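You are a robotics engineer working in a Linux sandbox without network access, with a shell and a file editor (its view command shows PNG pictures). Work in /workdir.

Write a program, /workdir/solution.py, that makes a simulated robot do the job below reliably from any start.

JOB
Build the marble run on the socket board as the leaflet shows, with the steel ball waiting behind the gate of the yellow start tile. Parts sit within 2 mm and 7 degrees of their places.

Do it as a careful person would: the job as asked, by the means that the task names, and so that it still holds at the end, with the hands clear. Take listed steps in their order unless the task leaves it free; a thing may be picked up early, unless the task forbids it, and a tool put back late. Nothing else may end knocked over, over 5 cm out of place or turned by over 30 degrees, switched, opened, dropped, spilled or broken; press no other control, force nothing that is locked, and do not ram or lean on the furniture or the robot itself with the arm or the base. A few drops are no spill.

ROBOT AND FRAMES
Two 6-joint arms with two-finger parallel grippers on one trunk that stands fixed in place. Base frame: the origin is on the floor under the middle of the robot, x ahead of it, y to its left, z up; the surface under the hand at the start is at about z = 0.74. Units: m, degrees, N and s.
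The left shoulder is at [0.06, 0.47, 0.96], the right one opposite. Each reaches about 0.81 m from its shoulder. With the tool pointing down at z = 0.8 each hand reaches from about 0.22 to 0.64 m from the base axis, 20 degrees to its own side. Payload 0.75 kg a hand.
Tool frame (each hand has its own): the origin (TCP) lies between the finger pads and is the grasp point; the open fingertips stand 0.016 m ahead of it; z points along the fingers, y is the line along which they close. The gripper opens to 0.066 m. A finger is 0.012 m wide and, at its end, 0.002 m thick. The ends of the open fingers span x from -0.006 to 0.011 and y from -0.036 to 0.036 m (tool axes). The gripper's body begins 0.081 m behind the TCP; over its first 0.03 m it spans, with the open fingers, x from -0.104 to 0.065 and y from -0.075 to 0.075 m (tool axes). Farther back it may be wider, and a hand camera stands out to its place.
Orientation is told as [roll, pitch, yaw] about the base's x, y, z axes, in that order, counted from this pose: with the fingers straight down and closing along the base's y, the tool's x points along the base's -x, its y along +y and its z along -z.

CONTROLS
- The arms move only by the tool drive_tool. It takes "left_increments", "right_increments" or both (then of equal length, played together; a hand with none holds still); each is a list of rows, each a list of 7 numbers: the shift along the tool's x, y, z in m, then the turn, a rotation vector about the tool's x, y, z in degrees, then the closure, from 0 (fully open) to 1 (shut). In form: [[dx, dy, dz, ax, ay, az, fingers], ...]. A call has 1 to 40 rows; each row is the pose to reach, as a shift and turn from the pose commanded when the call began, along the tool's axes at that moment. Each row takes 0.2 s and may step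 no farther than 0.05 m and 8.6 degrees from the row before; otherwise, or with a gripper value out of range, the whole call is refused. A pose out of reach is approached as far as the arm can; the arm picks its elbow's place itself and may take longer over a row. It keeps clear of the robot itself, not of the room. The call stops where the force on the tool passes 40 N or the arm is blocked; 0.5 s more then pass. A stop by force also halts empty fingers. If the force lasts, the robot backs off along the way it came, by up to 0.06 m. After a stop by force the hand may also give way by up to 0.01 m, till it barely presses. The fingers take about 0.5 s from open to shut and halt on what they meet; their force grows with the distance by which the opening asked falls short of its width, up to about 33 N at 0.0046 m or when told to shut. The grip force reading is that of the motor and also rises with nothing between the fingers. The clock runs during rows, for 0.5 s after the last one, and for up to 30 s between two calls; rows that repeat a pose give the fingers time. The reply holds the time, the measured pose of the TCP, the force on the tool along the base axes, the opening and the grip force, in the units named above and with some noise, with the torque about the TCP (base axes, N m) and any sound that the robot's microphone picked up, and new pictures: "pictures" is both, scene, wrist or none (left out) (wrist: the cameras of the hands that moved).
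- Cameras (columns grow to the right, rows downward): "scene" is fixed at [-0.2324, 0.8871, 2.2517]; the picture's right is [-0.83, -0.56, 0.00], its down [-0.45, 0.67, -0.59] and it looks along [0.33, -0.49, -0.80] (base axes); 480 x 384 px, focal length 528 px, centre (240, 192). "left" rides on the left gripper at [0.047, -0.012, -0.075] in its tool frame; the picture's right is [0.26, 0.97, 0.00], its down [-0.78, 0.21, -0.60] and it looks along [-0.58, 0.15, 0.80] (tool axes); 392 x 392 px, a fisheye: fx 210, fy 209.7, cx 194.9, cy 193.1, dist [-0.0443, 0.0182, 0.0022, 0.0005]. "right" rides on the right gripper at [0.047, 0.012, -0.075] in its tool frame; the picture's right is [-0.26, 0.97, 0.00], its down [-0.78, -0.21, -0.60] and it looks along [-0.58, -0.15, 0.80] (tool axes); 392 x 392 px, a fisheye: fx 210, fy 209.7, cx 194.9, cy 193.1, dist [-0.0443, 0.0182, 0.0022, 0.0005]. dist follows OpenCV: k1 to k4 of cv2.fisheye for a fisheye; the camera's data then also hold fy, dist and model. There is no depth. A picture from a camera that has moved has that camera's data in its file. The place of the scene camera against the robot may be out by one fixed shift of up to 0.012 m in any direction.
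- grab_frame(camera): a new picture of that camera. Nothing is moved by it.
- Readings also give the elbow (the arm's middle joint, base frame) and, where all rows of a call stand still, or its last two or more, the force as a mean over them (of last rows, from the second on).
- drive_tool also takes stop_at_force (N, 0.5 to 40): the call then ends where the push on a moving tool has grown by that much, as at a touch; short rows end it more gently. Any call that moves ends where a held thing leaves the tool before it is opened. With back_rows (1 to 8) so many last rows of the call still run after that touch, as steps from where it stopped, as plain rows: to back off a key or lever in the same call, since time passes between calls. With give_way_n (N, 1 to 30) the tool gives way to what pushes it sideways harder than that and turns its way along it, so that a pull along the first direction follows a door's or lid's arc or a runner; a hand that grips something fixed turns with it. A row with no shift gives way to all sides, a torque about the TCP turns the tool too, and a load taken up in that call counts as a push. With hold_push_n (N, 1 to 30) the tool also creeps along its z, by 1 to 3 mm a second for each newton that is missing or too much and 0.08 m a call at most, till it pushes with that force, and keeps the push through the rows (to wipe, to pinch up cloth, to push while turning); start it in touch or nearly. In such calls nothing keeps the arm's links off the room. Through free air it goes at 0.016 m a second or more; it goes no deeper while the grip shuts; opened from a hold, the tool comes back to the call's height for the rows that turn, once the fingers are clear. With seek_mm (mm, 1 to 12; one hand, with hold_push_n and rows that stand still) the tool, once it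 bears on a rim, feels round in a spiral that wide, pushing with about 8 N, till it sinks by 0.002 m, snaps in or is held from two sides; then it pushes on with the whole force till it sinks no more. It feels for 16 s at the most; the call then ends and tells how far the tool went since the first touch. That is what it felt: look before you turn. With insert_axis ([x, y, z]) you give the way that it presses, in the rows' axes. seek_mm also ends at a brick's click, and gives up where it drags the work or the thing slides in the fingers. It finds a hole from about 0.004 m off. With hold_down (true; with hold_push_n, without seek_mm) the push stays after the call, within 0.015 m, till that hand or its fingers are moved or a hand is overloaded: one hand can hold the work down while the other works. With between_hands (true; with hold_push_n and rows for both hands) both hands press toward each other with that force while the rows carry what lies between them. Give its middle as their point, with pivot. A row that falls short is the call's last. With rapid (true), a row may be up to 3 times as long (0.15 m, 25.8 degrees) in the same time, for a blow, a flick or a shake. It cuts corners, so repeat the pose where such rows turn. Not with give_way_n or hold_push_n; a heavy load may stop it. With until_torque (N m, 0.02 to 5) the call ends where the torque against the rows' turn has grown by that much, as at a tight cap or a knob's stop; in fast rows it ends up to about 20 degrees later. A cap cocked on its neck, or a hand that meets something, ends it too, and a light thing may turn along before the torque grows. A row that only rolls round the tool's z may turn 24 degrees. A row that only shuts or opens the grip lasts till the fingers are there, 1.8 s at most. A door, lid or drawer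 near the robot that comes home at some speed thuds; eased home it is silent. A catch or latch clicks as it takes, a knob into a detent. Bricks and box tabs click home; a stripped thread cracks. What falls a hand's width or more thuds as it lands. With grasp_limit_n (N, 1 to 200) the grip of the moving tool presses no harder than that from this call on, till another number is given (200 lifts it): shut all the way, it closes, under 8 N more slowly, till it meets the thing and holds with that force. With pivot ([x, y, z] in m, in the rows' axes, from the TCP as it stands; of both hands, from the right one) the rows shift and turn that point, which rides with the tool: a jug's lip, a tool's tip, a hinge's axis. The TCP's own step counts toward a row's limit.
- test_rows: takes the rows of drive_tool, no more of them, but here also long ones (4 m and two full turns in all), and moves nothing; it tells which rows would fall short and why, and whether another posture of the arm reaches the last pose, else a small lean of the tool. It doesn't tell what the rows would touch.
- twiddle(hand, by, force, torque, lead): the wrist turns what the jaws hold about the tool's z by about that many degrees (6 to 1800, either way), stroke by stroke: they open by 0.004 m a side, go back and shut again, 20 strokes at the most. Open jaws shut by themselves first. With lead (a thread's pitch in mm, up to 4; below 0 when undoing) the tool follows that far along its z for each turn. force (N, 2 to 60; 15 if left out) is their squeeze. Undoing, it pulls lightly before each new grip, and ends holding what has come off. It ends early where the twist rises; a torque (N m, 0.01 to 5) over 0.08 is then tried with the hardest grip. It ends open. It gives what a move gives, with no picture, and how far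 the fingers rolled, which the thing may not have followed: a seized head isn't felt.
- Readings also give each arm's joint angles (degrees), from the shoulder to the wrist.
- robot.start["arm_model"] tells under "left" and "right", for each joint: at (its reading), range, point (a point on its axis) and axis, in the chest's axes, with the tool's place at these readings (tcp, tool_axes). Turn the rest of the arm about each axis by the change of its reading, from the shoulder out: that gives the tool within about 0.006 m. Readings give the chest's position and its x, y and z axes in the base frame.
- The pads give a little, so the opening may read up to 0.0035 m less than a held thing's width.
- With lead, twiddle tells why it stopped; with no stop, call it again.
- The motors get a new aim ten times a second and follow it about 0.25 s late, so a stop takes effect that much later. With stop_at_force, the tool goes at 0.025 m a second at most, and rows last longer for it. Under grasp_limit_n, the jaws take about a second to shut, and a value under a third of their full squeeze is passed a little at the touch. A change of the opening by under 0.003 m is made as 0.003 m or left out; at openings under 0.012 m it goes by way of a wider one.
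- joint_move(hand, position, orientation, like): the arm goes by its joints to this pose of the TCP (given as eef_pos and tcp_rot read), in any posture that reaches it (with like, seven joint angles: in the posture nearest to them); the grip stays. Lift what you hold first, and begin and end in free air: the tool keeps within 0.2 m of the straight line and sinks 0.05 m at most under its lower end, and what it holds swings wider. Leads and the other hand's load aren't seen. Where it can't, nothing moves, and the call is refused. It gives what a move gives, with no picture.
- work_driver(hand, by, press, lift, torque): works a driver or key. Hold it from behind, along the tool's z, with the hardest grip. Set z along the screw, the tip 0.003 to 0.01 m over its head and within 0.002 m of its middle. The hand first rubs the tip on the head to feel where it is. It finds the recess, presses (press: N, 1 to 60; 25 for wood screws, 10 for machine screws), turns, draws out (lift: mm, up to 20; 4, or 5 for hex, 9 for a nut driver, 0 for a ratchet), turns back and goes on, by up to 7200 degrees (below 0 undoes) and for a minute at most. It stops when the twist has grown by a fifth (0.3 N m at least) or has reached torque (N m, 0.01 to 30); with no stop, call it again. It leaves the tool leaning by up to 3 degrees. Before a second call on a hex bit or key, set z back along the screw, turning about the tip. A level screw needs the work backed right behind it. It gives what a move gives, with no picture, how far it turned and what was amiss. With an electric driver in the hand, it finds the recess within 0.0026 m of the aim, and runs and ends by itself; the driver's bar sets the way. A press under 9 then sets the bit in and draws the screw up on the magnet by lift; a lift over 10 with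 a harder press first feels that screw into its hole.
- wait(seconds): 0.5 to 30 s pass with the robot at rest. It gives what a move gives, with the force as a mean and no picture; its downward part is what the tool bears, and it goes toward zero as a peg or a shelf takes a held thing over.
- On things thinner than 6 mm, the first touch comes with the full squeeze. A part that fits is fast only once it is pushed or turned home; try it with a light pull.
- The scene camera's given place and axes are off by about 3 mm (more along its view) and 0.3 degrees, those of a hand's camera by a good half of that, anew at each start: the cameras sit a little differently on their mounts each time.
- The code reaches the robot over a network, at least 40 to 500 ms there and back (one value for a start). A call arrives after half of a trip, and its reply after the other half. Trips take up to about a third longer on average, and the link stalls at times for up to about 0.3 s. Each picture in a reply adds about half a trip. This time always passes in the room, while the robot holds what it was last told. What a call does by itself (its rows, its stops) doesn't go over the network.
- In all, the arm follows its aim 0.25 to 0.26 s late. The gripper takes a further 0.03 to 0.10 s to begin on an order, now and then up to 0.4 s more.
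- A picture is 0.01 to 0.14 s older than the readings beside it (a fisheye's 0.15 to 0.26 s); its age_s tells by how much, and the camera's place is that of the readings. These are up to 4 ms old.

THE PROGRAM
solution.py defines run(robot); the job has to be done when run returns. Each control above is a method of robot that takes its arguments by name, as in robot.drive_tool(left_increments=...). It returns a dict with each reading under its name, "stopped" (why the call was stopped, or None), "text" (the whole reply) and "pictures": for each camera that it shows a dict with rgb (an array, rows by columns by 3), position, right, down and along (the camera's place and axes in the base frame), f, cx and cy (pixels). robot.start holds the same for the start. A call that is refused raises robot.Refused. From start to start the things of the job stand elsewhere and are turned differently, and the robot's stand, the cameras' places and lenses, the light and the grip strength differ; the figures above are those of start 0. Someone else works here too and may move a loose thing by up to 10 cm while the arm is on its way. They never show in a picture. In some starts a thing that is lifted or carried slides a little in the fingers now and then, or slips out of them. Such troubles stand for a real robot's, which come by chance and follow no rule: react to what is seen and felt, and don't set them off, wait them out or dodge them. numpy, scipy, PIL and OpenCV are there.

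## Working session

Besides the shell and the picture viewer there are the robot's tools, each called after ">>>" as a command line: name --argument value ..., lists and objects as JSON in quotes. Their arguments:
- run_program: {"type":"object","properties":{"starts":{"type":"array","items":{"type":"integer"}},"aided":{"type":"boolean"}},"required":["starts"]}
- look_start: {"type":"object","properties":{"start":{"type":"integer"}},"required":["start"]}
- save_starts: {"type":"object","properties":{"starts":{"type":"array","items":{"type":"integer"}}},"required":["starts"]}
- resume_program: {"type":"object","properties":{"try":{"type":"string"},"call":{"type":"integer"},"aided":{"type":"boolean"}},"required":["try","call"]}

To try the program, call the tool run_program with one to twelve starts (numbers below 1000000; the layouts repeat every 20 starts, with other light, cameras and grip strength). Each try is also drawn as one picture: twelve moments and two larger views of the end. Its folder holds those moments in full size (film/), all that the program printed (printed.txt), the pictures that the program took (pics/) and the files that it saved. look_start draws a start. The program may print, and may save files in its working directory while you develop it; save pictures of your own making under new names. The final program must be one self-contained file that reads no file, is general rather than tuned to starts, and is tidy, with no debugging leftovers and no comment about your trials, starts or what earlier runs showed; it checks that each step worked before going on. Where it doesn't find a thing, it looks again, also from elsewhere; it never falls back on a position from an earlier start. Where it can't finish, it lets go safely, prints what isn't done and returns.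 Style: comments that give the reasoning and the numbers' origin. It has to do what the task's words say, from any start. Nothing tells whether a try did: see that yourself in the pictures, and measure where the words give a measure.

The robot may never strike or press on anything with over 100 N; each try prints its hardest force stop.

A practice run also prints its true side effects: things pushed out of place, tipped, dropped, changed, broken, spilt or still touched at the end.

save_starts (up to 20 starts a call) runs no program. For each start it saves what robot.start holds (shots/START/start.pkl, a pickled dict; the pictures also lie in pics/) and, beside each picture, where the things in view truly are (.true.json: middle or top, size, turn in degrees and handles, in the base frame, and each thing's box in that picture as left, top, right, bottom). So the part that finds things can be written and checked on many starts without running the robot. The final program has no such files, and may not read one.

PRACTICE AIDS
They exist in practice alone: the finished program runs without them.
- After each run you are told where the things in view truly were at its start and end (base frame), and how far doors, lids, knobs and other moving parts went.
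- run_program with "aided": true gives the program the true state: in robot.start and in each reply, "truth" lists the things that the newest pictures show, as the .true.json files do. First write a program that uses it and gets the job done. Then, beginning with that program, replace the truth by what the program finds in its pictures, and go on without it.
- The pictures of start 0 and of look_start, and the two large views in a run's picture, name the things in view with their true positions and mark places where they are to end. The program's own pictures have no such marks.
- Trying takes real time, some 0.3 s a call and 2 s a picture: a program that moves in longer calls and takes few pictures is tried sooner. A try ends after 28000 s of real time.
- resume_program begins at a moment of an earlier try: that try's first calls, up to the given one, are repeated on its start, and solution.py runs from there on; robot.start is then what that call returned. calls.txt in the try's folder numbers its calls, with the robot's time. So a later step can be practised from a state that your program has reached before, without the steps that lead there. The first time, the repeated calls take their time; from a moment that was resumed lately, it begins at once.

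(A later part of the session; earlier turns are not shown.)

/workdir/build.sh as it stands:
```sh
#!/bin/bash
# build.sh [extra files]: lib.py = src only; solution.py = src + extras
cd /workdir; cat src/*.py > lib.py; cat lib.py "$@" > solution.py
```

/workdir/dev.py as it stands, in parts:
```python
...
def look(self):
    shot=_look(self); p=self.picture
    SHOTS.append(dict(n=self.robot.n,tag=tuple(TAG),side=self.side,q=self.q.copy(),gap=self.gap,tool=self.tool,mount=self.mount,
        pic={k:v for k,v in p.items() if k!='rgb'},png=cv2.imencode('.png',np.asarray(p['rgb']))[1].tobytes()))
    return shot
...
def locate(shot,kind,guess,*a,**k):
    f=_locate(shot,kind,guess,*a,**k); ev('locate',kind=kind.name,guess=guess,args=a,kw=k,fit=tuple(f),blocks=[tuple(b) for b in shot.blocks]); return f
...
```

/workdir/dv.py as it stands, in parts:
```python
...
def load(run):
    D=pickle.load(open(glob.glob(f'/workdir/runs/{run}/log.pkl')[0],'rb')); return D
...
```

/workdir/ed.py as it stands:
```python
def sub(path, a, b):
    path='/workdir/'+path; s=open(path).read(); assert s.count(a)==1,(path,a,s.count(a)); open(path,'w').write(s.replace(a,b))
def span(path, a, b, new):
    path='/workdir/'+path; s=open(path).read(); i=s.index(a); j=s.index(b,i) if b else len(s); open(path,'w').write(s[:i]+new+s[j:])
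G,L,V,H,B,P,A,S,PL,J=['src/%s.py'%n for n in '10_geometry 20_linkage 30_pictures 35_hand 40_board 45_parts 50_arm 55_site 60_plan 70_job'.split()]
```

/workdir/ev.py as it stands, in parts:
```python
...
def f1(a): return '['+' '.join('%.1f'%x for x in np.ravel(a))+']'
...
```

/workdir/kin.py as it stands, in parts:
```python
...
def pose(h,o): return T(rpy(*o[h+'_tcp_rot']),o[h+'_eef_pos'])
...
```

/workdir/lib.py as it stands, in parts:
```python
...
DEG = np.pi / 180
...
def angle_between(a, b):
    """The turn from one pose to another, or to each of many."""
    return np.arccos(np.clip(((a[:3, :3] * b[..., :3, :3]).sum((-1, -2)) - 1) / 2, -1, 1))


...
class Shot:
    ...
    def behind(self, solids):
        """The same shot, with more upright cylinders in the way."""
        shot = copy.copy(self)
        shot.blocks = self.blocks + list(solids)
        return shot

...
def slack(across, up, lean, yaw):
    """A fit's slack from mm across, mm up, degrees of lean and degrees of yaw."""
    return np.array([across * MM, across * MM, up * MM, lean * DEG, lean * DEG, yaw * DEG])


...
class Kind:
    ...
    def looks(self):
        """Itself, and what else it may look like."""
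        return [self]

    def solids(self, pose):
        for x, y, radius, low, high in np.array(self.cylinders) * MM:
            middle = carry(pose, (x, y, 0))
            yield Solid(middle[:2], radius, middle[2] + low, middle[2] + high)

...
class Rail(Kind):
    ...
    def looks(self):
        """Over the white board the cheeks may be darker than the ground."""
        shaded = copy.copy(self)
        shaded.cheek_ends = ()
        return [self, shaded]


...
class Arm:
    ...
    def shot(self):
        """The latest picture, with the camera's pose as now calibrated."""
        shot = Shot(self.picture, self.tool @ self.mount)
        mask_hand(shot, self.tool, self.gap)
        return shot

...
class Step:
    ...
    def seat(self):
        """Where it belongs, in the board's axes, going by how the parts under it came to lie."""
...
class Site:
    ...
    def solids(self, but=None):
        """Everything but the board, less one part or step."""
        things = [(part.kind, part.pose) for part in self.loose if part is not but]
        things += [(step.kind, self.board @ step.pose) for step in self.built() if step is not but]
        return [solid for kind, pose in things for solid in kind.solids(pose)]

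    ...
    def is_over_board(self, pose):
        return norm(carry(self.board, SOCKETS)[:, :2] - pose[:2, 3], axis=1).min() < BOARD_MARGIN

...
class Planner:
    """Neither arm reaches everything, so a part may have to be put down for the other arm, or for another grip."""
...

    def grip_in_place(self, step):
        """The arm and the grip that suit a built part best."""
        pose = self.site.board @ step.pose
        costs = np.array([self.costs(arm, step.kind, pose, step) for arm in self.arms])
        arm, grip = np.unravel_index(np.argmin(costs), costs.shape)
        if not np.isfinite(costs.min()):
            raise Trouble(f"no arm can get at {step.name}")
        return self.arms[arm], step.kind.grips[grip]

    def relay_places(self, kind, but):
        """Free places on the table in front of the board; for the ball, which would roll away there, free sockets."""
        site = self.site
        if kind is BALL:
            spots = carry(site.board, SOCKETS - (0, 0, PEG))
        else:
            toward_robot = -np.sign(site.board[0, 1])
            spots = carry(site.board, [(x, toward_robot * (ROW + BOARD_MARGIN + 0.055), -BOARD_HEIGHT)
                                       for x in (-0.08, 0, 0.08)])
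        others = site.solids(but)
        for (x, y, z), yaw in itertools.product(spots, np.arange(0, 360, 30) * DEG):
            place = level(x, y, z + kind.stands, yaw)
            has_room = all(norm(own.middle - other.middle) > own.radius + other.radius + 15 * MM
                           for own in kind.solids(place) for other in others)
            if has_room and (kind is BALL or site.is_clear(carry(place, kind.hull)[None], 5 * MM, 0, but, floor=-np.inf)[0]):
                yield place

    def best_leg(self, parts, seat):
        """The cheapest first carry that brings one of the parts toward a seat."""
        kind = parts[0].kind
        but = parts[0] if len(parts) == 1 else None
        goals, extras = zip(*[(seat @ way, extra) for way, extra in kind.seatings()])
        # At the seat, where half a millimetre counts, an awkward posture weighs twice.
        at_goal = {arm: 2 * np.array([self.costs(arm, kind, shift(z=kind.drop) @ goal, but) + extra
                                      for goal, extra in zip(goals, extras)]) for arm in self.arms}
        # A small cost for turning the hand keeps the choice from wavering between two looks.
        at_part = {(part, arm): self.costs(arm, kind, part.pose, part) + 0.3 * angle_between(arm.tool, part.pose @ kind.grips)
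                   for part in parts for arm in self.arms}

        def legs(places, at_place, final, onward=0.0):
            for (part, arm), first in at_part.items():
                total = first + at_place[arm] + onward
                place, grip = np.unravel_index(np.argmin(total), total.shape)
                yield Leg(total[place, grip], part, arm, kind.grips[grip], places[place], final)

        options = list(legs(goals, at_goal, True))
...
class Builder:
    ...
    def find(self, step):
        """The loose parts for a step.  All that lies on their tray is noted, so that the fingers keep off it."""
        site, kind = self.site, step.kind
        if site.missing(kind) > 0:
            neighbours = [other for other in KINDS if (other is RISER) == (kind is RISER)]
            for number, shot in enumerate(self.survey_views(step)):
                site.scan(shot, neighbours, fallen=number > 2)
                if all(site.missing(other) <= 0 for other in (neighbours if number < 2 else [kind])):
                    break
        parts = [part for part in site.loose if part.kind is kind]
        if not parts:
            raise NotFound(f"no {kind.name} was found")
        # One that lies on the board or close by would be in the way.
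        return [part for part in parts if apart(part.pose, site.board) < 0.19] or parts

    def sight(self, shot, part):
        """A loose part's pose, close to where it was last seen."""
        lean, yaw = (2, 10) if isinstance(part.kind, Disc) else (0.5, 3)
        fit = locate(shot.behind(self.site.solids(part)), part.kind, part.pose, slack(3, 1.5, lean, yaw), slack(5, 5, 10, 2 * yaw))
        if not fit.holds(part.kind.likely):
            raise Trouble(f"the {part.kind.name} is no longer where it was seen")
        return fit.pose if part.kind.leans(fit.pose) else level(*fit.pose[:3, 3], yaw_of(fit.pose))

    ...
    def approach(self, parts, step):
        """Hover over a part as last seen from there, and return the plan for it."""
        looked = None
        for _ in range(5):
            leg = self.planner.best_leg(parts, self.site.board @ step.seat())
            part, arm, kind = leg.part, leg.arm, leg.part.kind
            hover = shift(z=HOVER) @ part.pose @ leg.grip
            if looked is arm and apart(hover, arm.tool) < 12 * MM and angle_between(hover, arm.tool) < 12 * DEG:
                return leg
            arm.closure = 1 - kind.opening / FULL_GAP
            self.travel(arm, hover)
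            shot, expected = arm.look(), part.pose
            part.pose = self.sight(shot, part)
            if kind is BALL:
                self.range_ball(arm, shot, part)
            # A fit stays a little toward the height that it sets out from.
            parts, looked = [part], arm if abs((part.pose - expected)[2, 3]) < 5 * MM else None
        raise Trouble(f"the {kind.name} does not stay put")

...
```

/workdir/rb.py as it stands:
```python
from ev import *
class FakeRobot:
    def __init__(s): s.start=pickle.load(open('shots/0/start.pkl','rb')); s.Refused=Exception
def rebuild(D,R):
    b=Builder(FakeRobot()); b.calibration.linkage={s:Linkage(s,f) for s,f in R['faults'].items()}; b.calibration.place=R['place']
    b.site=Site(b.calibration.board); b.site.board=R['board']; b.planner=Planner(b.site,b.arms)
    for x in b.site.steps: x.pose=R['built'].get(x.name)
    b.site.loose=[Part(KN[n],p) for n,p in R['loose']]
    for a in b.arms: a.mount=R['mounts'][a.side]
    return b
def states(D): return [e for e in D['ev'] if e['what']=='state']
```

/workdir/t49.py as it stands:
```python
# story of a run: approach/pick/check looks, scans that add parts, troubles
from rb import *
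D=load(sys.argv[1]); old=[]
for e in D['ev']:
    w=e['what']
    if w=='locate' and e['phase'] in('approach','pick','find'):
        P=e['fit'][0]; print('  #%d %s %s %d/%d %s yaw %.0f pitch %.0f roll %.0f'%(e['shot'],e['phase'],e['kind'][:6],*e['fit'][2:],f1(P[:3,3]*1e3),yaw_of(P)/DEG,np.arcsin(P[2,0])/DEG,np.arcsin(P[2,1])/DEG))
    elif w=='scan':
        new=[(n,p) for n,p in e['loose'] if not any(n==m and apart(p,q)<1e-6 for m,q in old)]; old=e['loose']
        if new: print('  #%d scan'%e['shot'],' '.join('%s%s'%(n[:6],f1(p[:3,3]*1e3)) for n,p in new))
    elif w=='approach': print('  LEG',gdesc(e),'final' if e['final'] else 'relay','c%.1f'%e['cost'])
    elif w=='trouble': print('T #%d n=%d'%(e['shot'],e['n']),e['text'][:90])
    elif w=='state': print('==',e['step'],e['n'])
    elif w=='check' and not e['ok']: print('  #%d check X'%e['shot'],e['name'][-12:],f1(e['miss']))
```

>>> resume_program --try "033_start183" --call 35

```text
start 183: the program ran to its end; ended at 205 s after 77 calls; force stops 0; side effects: none; picture: runs/034_start183/film.png
truly, at the start (base frame, m): socket board middle [0.557, 0.11, 0.748], turned -95.0 degrees; teal riser middle [0.404, 0.477, 0.75], turned 74.0 degrees; teal riser middle [0.401, 0.343, 0.751], turned -150.0 degrees; teal riser middle [0.474, 0.487, 0.751], turned -170.0 degrees; teal riser middle [0.473, 0.353, 0.75], turned -108.0 degrees; teal riser middle [0.546, 0.459, 0.75], turned -106.0 degrees; teal riser middle [0.546, 0.371, 0.75], turned -78.0 degrees; teal riser middle [0.618, 0.459, 0.75], turned -95.0 degrees; teal riser middle [0.618, 0.371, 0.75], turned -66.0 degrees; yellow start tile middle [0.391, -0.297, 0.754], turned -14.0 degrees; white bend tile middle [0.482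, -0.187, 0.751], turned 76.0 degrees; white bend tile middle [0.489, -0.295, 0.751], turned 11.0 degrees; orange catch tile middle [0.388, -0.189, 0.751], turned -124.0 degrees; short track rail middle [0.55, -0.187, 0.754], turned -89.0 degrees; long track rail middle [0.598, -0.238, 0.754], turned -89.0 degrees; short track rail middle [0.553, -0.291, 0.754], turned -89.0 degrees
truly, at the end (base frame, m): socket board middle [0.556, 0.111, 0.748], turned -95.0 degrees; teal riser middle [0.404, 0.477, 0.75], turned 74.0 degrees; teal riser middle [0.401, 0.343, 0.751], turned -150.0 degrees; teal riser middle [0.474, 0.487, 0.751], turned -170.0 degrees; teal riser middle [0.473, 0.353, 0.75], turned -108.0 degrees; teal riser middle [0.546, 0.459, 0.75], turned -106.0 degrees; teal riser middle [0.546, 0.371, 0.75], turned -78.0 degrees; teal riser middle [0.599, 0.017, 0.76], turned -155.0 degrees; yellow start tile middle [0.391, -0.297, 0.754], turned -14.0 degrees; white bend tile middle [0.482, -0.187, 0.751], turned 76.0 degrees; white bend tile middle [0.489, -0.295, 0.751], turned 11.0 degrees; orange catch tile middle [0.388, -0.189, 0.751], turned -124.0 degrees; short track rail middle [0.55, -0.187, 0.754], turned -89.0 degrees; long track rail middle [0.598, -0.238, 0.754], turned -89.0 degrees; short track rail middle [0.553, -0.291, 0.754], turned -89.0 degrees; steel ball middle [0.44, -0.242, 0.757], turned 91.0 degrees
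Not done: riser 1 of tower 2; riser 2 of tower 2; riser 3 of tower 2; riser 1 of tower 1; riser 2 of tower 1; riser 3 of tower 1; riser 4 of tower 1; the white bend tile of tower 3; the white bend tile of tower 2; the orange catch tile of tower 4; the yellow start tile of tower 1; the rail from tower 3 to 4; the rail from tower 2 to 3; the rail from tower 1 to 2; the ball behind the gate
clock 205 calls 112 shots 20
```

```bash
cd /workdir && export OMP_NUM_THREADS=1 OPENBLAS_NUM_THREADS=1; timeout 100 python3 ev.py 034_start183 'tower 3' | cut -c1-520; python3 res.py 033_start183 'bend tile of tower 3'; cat >> resume.py <<'EOF'
ONLY[0]='bend tile of tower 3'; LOOPS[0]=2
_costs=Planner.costs
def costs(self,arm,kind,pose,but=None):
    c=_costs(self,arm,kind,pose,but)
    if pose[0,3]>0.58 and self.site.is_over_board(pose): c=c+1000*(-kind.grips[:,2,2]>np.cos((48 if LOOPS[0] else 43)*DEG))
    return c
Planner.costs=costs
EOF
./build.sh dev.py resume.py
```

```text
== riser 1 of tower 3 t=79: #2 appr 89/102 [-0.1 2.0 -0.6 0.2 -0.1 -0.7]; 
  LEG L50 final c40.3 n=46; #3 pick 56/82 [0.1 0.1 0.7 0.2 -0.1 0.1]; gap 43.9 held[-0.1 -0.0 -0.2 0.3 0.0 -0.1]
   #4 inse 58/82 [-0.3 -0.1 -0.0 -0.0 0.0 0.5]; B 130/130; LU1; #5 inse 57/82 [-0.0 0.0 0.0 0.1 -0.0 0.4]; B 120/120; LU1; #6 inse 57/82 [-0.1 -0.1 -0.0 -0.1 0.1 -0.1]; B 119/119; LU4; #7 inse 58/82 [0.1 0.1 -0.1 -0.1 0.0 0.3]; B 120/120; LU3; #8 inse 59/82 [-0.1 -0.0 0.1 0.1 -0.1 0.0]; B 111/113; B 100/100; #9 chec 93/102 [0.1 -0.1 -0.1 0.0 -0.2 0.4]; CHECK True [0.1 -0.1 -0.1 0.0 -0.2 0.4] #10 appr 82/102 [-0.5 -0.3 -0.3 -0.1 0.1 -0.2]; 
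  LEG L50 final c41.6 n=76; #11 pick 56/86 [0.8 0.1 1.4 -3.5 -2.7 1.2]; gap 44.1 held[-0.5 -0.8 2.3 -3.6 -2.4 1.0]
   #12 inse 59/85 [-0.1 -0.5 0.0 -0.0 0.0 -0.8]; B 125/125; LU3; #13 inse 58/85 [0.1 -0.3 -0.0 -0.0 -0.0 -0.1]; B 109/110; B 94/94; #14 chec 80/102 [-0.1 0.1 -0.0 -0.2 0.0 1.7]; CHECK True [-0.1 0.1 -0.0 -0.2 0.0 1.7] #15 appr 88/102 [0.6 0.3 -0.0 -0.1 -0.2 -1.8]; 
  LEG L50 final c41.6 n=94; LU0; #16 pick 62/85 [-0.2 -0.1 -0.0 1.2 -1.3 0.8]; gap 44.1 held[-0.2 -0.1 -0.9 1.0 -1.1 0.7]
   #17 inse 59/83 [-0.1 -0.0 0.0 -0.0 0.0 0.0]; B 122/122; LU1; #18 inse 59/83 [-0.1 -0.1 -0.0 -0.2 0.0 0.1]; B 108/108; B 89/89; #19 chec 94/102 [0.1 -0.4 -0.2 -0.0 -0.1 0.0]; CHECK True [0.1 -0.4 -0.2 -0.0 -0.1 0.0]
call 193 the white bend tile of tower 3
```

>>> resume_program --try "033_start183" --call 193

```text
start 183: the program ran to its end; ended at 647 s after 128 calls; force stops 0; side effects: none; picture: runs/035_start183/film.png
truly, at the start (base frame, m): socket board middle [0.557, 0.11, 0.748], turned -95.0 degrees; teal riser middle [0.404, 0.477, 0.75], turned 74.0 degrees; teal riser middle [0.401, 0.343, 0.751], turned -150.0 degrees; teal riser middle [0.474, 0.487, 0.751], turned -170.0 degrees; teal riser middle [0.473, 0.353, 0.75], turned -108.0 degrees; teal riser middle [0.546, 0.459, 0.75], turned -106.0 degrees; teal riser middle [0.546, 0.371, 0.75], turned -78.0 degrees; teal riser middle [0.618, 0.459, 0.75], turned -95.0 degrees; teal riser middle [0.618, 0.371, 0.75], turned -66.0 degrees; yellow start tile middle [0.391, -0.297, 0.754], turned -14.0 degrees; white bend tile middle [0.482, -0.187, 0.751], turned 76.0 degrees; white bend tile middle [0.489, -0.295, 0.751], turned 11.0 degrees; orange catch tile middle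 [0.388, -0.189, 0.751], turned -124.0 degrees; short track rail middle [0.55, -0.187, 0.754], turned -89.0 degrees; long track rail middle [0.598, -0.238, 0.754], turned -89.0 degrees; short track rail middle [0.553, -0.291, 0.754], turned -89.0 degrees
truly, at the end (base frame, m): socket board middle [0.557, 0.11, 0.748], turned -95.0 degrees; teal riser middle [0.601, 0.016, 0.76], turned 145.0 degrees; teal riser middle [0.616, 0.195, 0.78], turned -94.0 degrees; yellow start tile middle [0.391, -0.297, 0.754], turned -14.0 degrees; white bend tile middle [0.482, -0.187, 0.751], turned 76.0 degrees; white bend tile middle [0.489, -0.295, 0.751], turned 11.0 degrees; orange catch tile middle [0.388, -0.189, 0.751], turned -124.0 degrees; short track rail middle [0.55, -0.187, 0.754], turned -89.0 degrees; long track rail middle [0.598, -0.238, 0.754], turned -89.0 degrees; short track rail middle [0.553, -0.291, 0.754], turned -89.0 degrees; blue release key middle [0.379, -0.309, 0.767], slid to -0.0 (shut 0.0, open 0.005); tile tray middle [0.486, -0.241, 0.746], turned -89.0 degrees; riser tray middle [0.51, 0.415, 0.744], turned -90.0 degrees
truly, parts that move: blue release key slides from 0 (shut) to 5 (open) mm: -0 at the start, -0 to -0 on the way, -0 at the end
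Trouble: the white bend tile does not stay put
Trouble: the white bend tile does not stay put
Trouble: the white bend tile does not stay put
Trouble: the white bend tile does not stay put
Not done: the white bend tile of tower 3; the white bend tile of tower 2; the orange catch tile of tower 4; the yellow start tile of tower 1; the rail from tower 3 to 4; the rail from tower 2 to 3; the rail from tower 1 to 2; the ball behind the gate
clock 646 calls 321 shots 44
```

```bash
cd /workdir && export OMP_NUM_THREADS=1 OPENBLAS_NUM_THREADS=1; timeout 100 python3 t49.py 035_start183 | cut -c1-200 | head -16; python3 - <<'EOF'
from rb import *
D=load('035_start183')
for s in D['shots'][:9]:
    t=s['tool']; print(s['tag'][1],s['side'],f1(t[:3,3]*1e3),'tilt %.0f'%np.degrees(np.arccos(-t[2,2])),'head %.0f'%np.degrees(np.arctan2(-t[0,1],t[1,1])),f1(s['q']/DEG))
EOF
```

```text
== the white bend tile of tower 3 197
  #0 scan yellow[393.2 -298.8 747.8] orange[389.9 -191.5 747.1] white [490.4 -296.1 747.4] white [483.5 -188.7 746.8] long t[597.5 -239.4 754.4] short [554.1 -292.6 753.6] steel [442.0 -243.4 757.0]
  #1 scan short [551.7 -190.3 754.0]
  #2 approach white  86/91 [482.8 -189.7 745.5] yaw 77 pitch -0 roll 0
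  #3 approach white  79/79 [483.8 -188.8 747.0] yaw 77 pitch -0 roll -0
  #4 approach white  89/91 [483.4 -189.6 745.4] yaw 77 pitch -0 roll -0
  #5 approach white  84/84 [483.8 -188.9 746.9] yaw 77 pitch -0 roll 0
  #6 approach white  88/91 [483.4 -189.8 745.5] yaw 77 pitch -0 roll -0
T #6 n=214 the white bend tile does not stay put
== the white bend tile of tower 3 227
  #11 scan yellow[393.7 -299.0 747.9] orange[390.3 -191.6 747.5] white [483.7 -188.8 747.6] white [490.8 -296.2 747.8] long t[598.3 -239.3 754.4] short [554.3 -292.5 754.2] steel [442.3 -244.2 757.0]
  #12 scan short [551.8 -190.3 753.1]
  #13 approach white  88/91 [483.2 -189.5 745.5] yaw 77 pitch -0 roll -0
  #14 approach white  84/84 [484.3 -189.2 746.8] yaw 77 pitch -0 roll -0
  #15 approach white  90/91 [482.1 -189.8 744.8] yaw 77 pitch -0 roll 0
  #16 approach white  84/84 [484.2 -189.0 747.0] yaw 77 pitch -0 roll -0
find right [426.3 -220.3 906.1] tilt 10 head 0 [36.1 16.4 98.7 -4.6 57.3 42.2]
find right [598.5 -224.0 904.4] tilt 10 head 0 [25.0 47.3 45.7 -1.3 78.5 28.1]
approach right [485.9 -199.8 786.7] tilt 51 head 107 [13.9 48.2 83.8 60.3 66.8 -123.9]
approach right [481.5 -190.1 788.4] tilt 15 head 77 [28.4 37.5 89.1 18.8 45.0 -56.3]
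approach right [488.1 -199.5 789.7] tilt 50 head 107 [14.1 47.7 83.6 59.9 66.4 -123.4]
approach right [482.1 -189.9 789.2] tilt 15 head 77 [28.5 37.4 89.2 18.6 44.8 -56.2]
approach right [487.9 -198.6 789.7] tilt 50 head 107 [14.2 47.6 83.7 60.0 66.2 -123.3]
find_board right [419.6 -81.7 947.6] tilt 21 head 15 [51.1 25.0 78.6 -12.0 61.4 44.0]
check left [516.9 258.0 829.5] tilt 0 head -95 [-26.4 38.5 77.3 4.4 64.2 66.9]
```

```bash
cd /workdir && export OMP_NUM_THREADS=1 OPENBLAS_NUM_THREADS=1; python3 - <<'EOF'
from ed import *
sub(PL,'''    def best_leg(self, parts, seat):
        """The cheapest first carry that brings one of the parts toward a seat."""''','''    def best_leg(self, parts, seat, inertia=0.3):
        """The cheapest first carry that brings one of the parts toward a seat; inertia is the cost of a radian to get to it."""''')
sub(PL,'''        # A small cost for turning the hand keeps the choice from wavering between two looks.
        at_part = {(part, arm): self.costs(arm, kind, part.pose, part) + 0.3 * angle_between(arm.tool, part.pose @ kind.grips)
                   for part in parts for arm in self.arms}''','''        at_part = {(part, arm): self.costs(arm, kind, part.pose, part)
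                   + inertia * angle_between(arm.tool, part.pose @ kind.grips) for part in parts for arm in self.arms}''')
sub(J,'''        for _ in range(5):
            leg = self.planner.best_leg(parts, self.site.board @ step.seat())''','''        # Two views may each speak for the other's grip, so turning the hand away costs more from look to look.
        for inertia in (0.3, 0.3, 1, 10, 100, 100):
            leg = self.planner.best_leg(parts, self.site.board @ step.seat(), inertia)''')
EOF
./build.sh dev.py resume.py
```

```text
(no output)
```

>>> resume_program --try "033_start183" --call 193

```text
start 183: the program ran to its end; ended at 535 s after 101 calls; force stops 0; side effects: none; picture: runs/036_start183/film.png
truly, at the start (base frame, m): socket board middle [0.557, 0.11, 0.748], turned -95.0 degrees; teal riser middle [0.404, 0.477, 0.75], turned 74.0 degrees; teal riser middle [0.401, 0.343, 0.751], turned -150.0 degrees; teal riser middle [0.474, 0.487, 0.751], turned -170.0 degrees; teal riser middle [0.473, 0.353, 0.75], turned -108.0 degrees; teal riser middle [0.546, 0.459, 0.75], turned -106.0 degrees; teal riser middle [0.546, 0.371, 0.75], turned -78.0 degrees; teal riser middle [0.618, 0.459, 0.75], turned -95.0 degrees; teal riser middle [0.618, 0.371, 0.75], turned -66.0 degrees; yellow start tile middle [0.391, -0.297, 0.754], turned -14.0 degrees; white bend tile middle [0.482, -0.187, 0.751], turned 76.0 degrees; white bend tile middle [0.489, -0.295, 0.751], turned 11.0 degrees; orange catch tile middle [0.388, -0.189, 0.751], turned -124.0 degrees; short track rail middle [0.55, -0.187, 0.754], turned -89.0 degrees; long track rail middle [0.598, -0.238, 0.754], turned -89.0 degrees; short track rail middle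 [0.553, -0.291, 0.754], turned -89.0 degrees
truly, at the end (base frame, m): socket board middle [0.557, 0.11, 0.748], turned -95.0 degrees; teal riser middle [0.601, 0.016, 0.76], turned 144.0 degrees; teal riser middle [0.616, 0.195, 0.78], turned -94.0 degrees; yellow start tile middle [0.391, -0.297, 0.754], turned -14.0 degrees; white bend tile middle [0.601, 0.016, 0.77], turned 24.0 degrees; white bend tile middle [0.489, -0.295, 0.751], turned 11.0 degrees; orange catch tile middle [0.388, -0.189, 0.751], turned -124.0 degrees; short track rail middle [0.55, -0.187, 0.754], turned -89.0 degrees; long track rail middle [0.598, -0.238, 0.754], turned -89.0 degrees; short track rail middle [0.553, -0.291, 0.754], turned -89.0 degrees; blue release key middle [0.379, -0.309, 0.767], slid to -0.0 (shut 0.0, open 0.005); tile tray middle [0.486, -0.241, 0.746], turned -89.0 degrees; riser tray middle [0.51, 0.415, 0.744], turned -90.0 degrees
truly, parts that move: blue release key slides from 0 (shut) to 5 (open) mm: -0 at the start, -0 to -0 on the way, -0 at the end
Not done: the white bend tile of tower 2; the orange catch tile of tower 4; the yellow start tile of tower 1; the rail from tower 3 to 4; the rail from tower 2 to 3; the rail from tower 1 to 2; the ball behind the gate
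clock 535 calls 294 shots 24
```

```bash
cd /workdir && export OMP_NUM_THREADS=1 OPENBLAS_NUM_THREADS=1; timeout 100 python3 ev.py 036_start183 'tower 3' | cut -c1-620; python3 res.py 033_start183 'rail from tower 2'; cat >> resume.py <<'EOF'
ONLY[0]='rail from tower 2'
_costs=Planner.costs
def costs(self,arm,kind,pose,but=None):
    c=_costs(self,arm,kind,pose,but)
    if pose[0,3]>0.58 and pose[1,3]<-0.15: c=c+1000*(np.abs(kind.grips[:,2,1])<0.01)
    return c
Planner.costs=costs
EOF
./build.sh dev.py resume.py
```

```text
== the white bend tile of tower 3 t=356: #2 appr 85/91 [-0.9 0.2 -1.5 -0.4 -0.1 -0.4]; #3 appr 84/84 [1.1 -0.9 1.6 -0.1 0.3 0.3]; #4 appr 86/91 [-1.2 0.5 -1.7 -0.1 0.1 0.0]; #5 appr 86/86 [0.3 -0.9 1.0 -0.0 0.0 -0.0]; 
  LEG R25 relay c48.2 n=212; LU0; #6 pick 76/77 [0.5 0.4 -0.1 0.4 0.1 0.1]; gap 58.2 held[-0.0 0.1 0.8 -0.1 0.1 -0.1]
   #7 put_ 73/77 [0.0 0.1 -0.1 0.0 -0.1 -0.3]; #8 appr 89/91 [-0.5 1.2 -0.3 0.1 -0.1 0.0]; 
  LEG R50 final c42.5 n=226; LU1; #9 pick 65/80 [1.6 0.9 1.0 1.1 0.1 -1.0]; gap 58.2 held[1.1 0.7 -0.3 1.1 0.1 -1.1]
   #10 inse 58/81 [0.2 -0.1 -0.1 -0.1 0.1 -0.5]; B 270/295; LU0; #11 inse 70/80 [0.0 0.1 -0.0 0.3 0.1 0.5]; B 161/161; B 180/186; #12 chec 90/93 [0.5 0.3 0.1 0.2 -0.0 0.6]; CHECK True [0.5 0.3 0.1 0.2 -0.0 0.6] #13 appr 84/91 [1.0 0.1 1.7 0.2 -0.3 0.0]; 
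  LEG R50 final c43.4 n=244; LU0; LU1; #14 pick 74/79 [0.7 0.5 -0.1 -0.4 -0.2 0.6]; gap 58.2 held[0.6 0.4 0.8 -0.4 -0.1 0.9]
   #15 inse 67/80 [0.3 0.3 -0.1 0.1 -0.2 -0.2]; B 255/280; LU1; #16 inse 73/80 [0.3 0.3 -0.1 0.1 0.1 -0.6]; B 168/169; B 182/182; #17 chec 86/91 [0.1 0.3 0.2 -0.1 -0.2 -2.2]; CHECK True [0.1 0.3 0.2 -0.1 -0.2 -2.2] #18 appr 90/96 [0.9 0.1 0.3 0.6 -0.0 0.7]; 
  LEG L45 final c26.5 n=265; #19 pick 77/85 [0.4 -0.9 -0.4 -1.8 -1.1 -0.4]; gap 58.6 held[0.4 -0.8 -1.1 -1.7 -0.9 -0.2]
   #20 inse 80/85 [0.2 -0.2 -0.1 -0.3 0.2 -0.8]; B 131/137; LU6; #21 inse 76/85 [-0.2 0.2 0.1 0.1 -0.0 0.1]; B 85/85; LU4; #22 inse 78/85 [-0.1 -0.1 0.0 -0.0 -0.2 0.3]; B 89/89; B 84/84; #23 chec 89/95 [0.3 0.4 0.0 -0.1 0.3 -1.6]; CHECK True [0.3 0.4 0.0 -0.1 0.3 -1.6]
call 355 the rail from tower 2 to 3
```

>>> resume_program --try "033_start183" --call 355

```text
start 183: the program ran to its end; ended at 770 s after 45 calls; force stops 0; side effects: none; picture: runs/037_start183/film.png
truly, at the start (base frame, m): socket board middle [0.557, 0.11, 0.748], turned -95.0 degrees; teal riser middle [0.404, 0.477, 0.75], turned 74.0 degrees; teal riser middle [0.401, 0.343, 0.751], turned -150.0 degrees; teal riser middle [0.474, 0.487, 0.751], turned -170.0 degrees; teal riser middle [0.473, 0.353, 0.75], turned -108.0 degrees; teal riser middle [0.546, 0.459, 0.75], turned -106.0 degrees; teal riser middle [0.546, 0.371, 0.75], turned -78.0 degrees; teal riser middle [0.618, 0.459, 0.75], turned -95.0 degrees; teal riser middle [0.618, 0.371, 0.75], turned -66.0 degrees; yellow start tile middle [0.391, -0.297, 0.754], turned -14.0 degrees; white bend tile middle [0.482, -0.187, 0.751], turned 76.0 degrees; white bend tile middle [0.489, -0.295, 0.751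], turned 11.0 degrees; orange catch tile middle [0.388, -0.189, 0.751], turned -124.0 degrees; short track rail middle [0.55, -0.187, 0.754], turned -89.0 degrees; long track rail middle [0.598, -0.238, 0.754], turned -89.0 degrees; short track rail middle [0.553, -0.291, 0.754], turned -89.0 degrees
truly, at the end (base frame, m): socket board middle [0.557, 0.11, 0.748], turned -95.0 degrees; teal riser middle [0.519, 0.264, 0.78], turned -34.0 degrees; teal riser middle [0.519, 0.264, 0.79], turned 85.0 degrees; teal riser middle [0.518, 0.264, 0.76], turned 145.0 degrees; teal riser middle [0.616, 0.195, 0.76], turned -94.0 degrees; teal riser middle [0.518, 0.264, 0.77], turned -155.0 degrees; teal riser middle [0.616, 0.195, 0.77], turned -94.0 degrees; teal riser middle [0.616, 0.195, 0.78], turned -96.0 degrees; yellow start tile middle [0.518, 0.264, 0.803], turned -35.0 degrees; white bend tile middle [0.615, 0.195, 0.79], turned 83.0 degrees; white bend tile middle [0.6, 0.016, 0.77], turned 24.0 degrees; orange catch tile middle [0.492, -0.035, 0.76], turned -155.0 degrees; short track rail middle [0.546, -0.009, 0.766], turned -154.0 degrees; long track rail middle [0.608, 0.106, 0.781], turned -94.0 degrees; short track rail middle [0.553, -0.291, 0.754], turned -89.0 degrees; steel ball middle [0.44, -0.242, 0.757], turned 91.0 degrees
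Not done: the rail from tower 1 to 2; the ball behind the gate
clock 770 calls 400 shots 9
```

```bash
cd /workdir && export OMP_NUM_THREADS=1 OPENBLAS_NUM_THREADS=1; timeout 100 python3 ev.py 037_start183 'tower 2' | cut -c1-620; python3 - <<'EOF'
from rb import *
D=load('037_start183')
for e in D['ev']:
    if e['what']=='approach': print(e['side'],'grip roll %.1f'%np.degrees(np.arcsin(e['grip'][2,1])),f1(e['grip'][:3,3]*1e3))
EOF
```

```text
== the rail from tower 2 to 3 t=675: #0 appr 84/104 [-0.4 -0.7 -1.2 -0.1 0.4 -0.3]; #1 appr 80/104 [-0.5 0.2 -0.4 -0.1 0.3 -0.1]; 
  LEG R17 relay c28.0 n=363; #2 pick 71/88 [0.6 0.1 0.5 -0.5 0.0 0.0]; gap 12.2 held[-0.3 0.2 1.1 -0.6 0.1 0.0]
   #3 put_ 72/88 [-0.2 0.0 -0.0 0.4 -0.2 0.1]; #4 appr 94/104 [-0.8 -1.3 -1.7 -0.3 -0.1 0.4]; 
  LEG L28 final c5.2 n=379; #5 pick 82/96 [0.1 -0.2 -0.3 -0.3 -0.1 -0.3]; gap 12.2 held[0.8 -0.2 -1.9 -0.2 -0.4 -0.3]
   #6 inse 76/96 [0.2 -0.1 -0.2 0.4 -0.1 -0.2]; B 170/172; #6 trac 41/41 [-0.0 -0.3 0.0 0.0 0.0 0.2]; #6 trac 56/56 [0.0 0.2 -0.0 -0.0 -0.0 0.0]; LU2; #7 inse 78/96 [-0.1 -0.1 0.2 -0.3 -0.0 -0.2]; B 201/224; #7 trac 52/53 [0.1 0.3 0.0 -0.0 -0.1 -2.2]; #7 trac 41/41 [-0.0 0.1 -0.0 -0.0 0.0 0.8]; B 294/304; #8 trac 75/77 [-0.1 -0.1 0.0 -0.0 -0.0 -0.6]; #8 trac 59/60 [0.0 -0.1 0.0 -0.0 -0.0 0.3]; #8 chec 87/96 [-0.4 -0.1 0.9 0.0 0.1 0.0]; CHECK True [-0.4 -0.1 0.9 0.0 0.1 0.0]
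right grip roll -5.0 [-0.5 1.3 14.8]
left grip roll 0.0 [23.7 0.0 10.6]
```

```bash
cd /workdir && export OMP_NUM_THREADS=1 OPENBLAS_NUM_THREADS=1; python3 - <<'EOF'
from ed import *
span(PL,'''    def grip_in_place(self, step):''','''    def relay_places(''','''    def grip_in_place(self, step):
        """The arm and the grip that suit a built part best; None if no hand gets at it."""
        pose = self.site.board @ step.pose
        costs = np.array([self.costs(arm, step.kind, pose, step) for arm in self.arms])
        arm, grip = np.unravel_index(np.argmin(costs), costs.shape)
        return (self.arms[arm], step.kind.grips[grip]) if np.isfinite(costs.min()) else None

''')
sub(J,'''        site, kind = self.site, step.kind
        arm, grip = self.planner.grip_in_place(step)
''','''        site, kind, choice = self.site, step.kind, self.planner.grip_in_place(step)
        if choice is None:
            print(f"{step.name}: no hand gets at it between the rails to check its turn")
            return
        arm, grip = choice
''')
sub(J,'''        fit = locate(shot.behind(self.site.solids(part)), part.kind, part.pose, slack(3, 1.5, lean, yaw), slack(5, 5, 10, 2 * yaw))
''','''        slacks = slack(3, 1.5, lean, yaw), slack(5, 5, 10, 2 * yaw)
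        fit = locate(shot.behind(self.site.solids(part)), part.kind, part.pose, *slacks)
''')
EOF
./build.sh dev.py; timeout 280 python3 t34.py 0,1,2,3,4,5,6,7,8,9 > o1.txt & timeout 280 python3 t34.py 10,11,12,13,14,15,16,17,18,19 > o2.txt; wait; cat o1.txt o2.txt | sed -e 's/r[0-9]\/[0-9]:[LR0-9]* //g' | cut -c1-200
```

```text
 0 bend/3:R20 bend/2:R0L15 catch/4:R0 start/1:R0L10 R23:R35 R34:R9 R12:R10L3 ball:
 1 bend/2:R5L25 bend/3:R25 start/1:R5L10 catch/4:R0 R23:R36 R12:R10L32 R34:R11 ball:
 2 bend/3:R30 bend/2:R10L25 catch/4:R0 start/1:R10L10 R23:R39 R34:R17 R12:R0L32 ball:
 3 bend/3:R15L40 bend/2:R15L15 catch/4:R15 start/1:R15L0 R34:R35 R23:R16L25 R12:R20L1 ball:
 4 bend/3:R30 bend/2:R5L10 catch/4:R0 start/1:R5L0 R23:R4L20 R34:R19 R12:R10L9 ball:
 5 bend/2:R0L10 bend/3:R0 start/1:R0L0 catch/4:R0 R23:R25 R12:R2L5 R34:R9 ball:
 6 start/1:R0R30 bend/2:R15 catch/4:R0L5 bend/3:R0L5 R12:R29 R23:R4L1 R34:R2L17 ball:
 7 bend/3:R20 bend/2:R0L15 catch/4:R0 start/1:R0L10 R23:R37 R34:R9 R12:R14L1 ball:
 8 bend/3:R30 bend/2:R0L10 catch/4:R5 start/1:R0L5 R23:R4L24 R34:R31 R12:R22L9 ball:
 9 bend/2:R0L15 bend/3:R10 start/1:R0L5 catch/4:R0 R23:R25 R12:R0L3 R34:R9 ball:
10 bend/3:R30 bend/2:R0L15 catch/4:R0 start/1:R0L15 R23:R0L26 R34:R15 R12:R16L1 ball:
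11 bend/2:R0L10 bend/3:R5 start/1:R0L0 catch/4:R0 R23:R31 R12:R0L7 R34:R9 ball:
12 bend/3:R20 bend/2:R0L5 catch/4:R0 start/1:R0L5 R23:R39 R34:R9 R12:R0L13 ball:
13 bend/2:R0L10 bend/3:R0 start/1:R0L0 catch/4:R0 R23:R18 R12:R0L5 R34:R9 ball:
14 bend/3:R30 bend/2:R10L25 catch/4:R0 start/1:R5L10 R23:R40 R34:R15 R12:R14L8 ball:
15 bend/3:R10 bend/2:R0L0 catch/4:R0 start/1:R0L0 R23:R21 R34:R9 R12:R0L9 ball:
16 bend/3:R30 catch/4:R0 bend/2:R5L5 start/1:R0L0 R34:R25 R23:R4L9 R12:R4L9 ball:
17 bend/2:R0L25 bend/3:R10 start/1:R0L10 catch/4:R0 R23:R31 R12:R0L8 R34:R9 ball:
18 bend/3:R25 catch/4:R0 bend/2:R0L0 start/1:R0L0 R34:R11 R23:R34 R12:R0L9 ball:
19 bend/3:R15 bend/2:R0L10 catch/4:R0 start/1:R0L0 R23:R37 R34:R9 R12:R4L9 ball:
```

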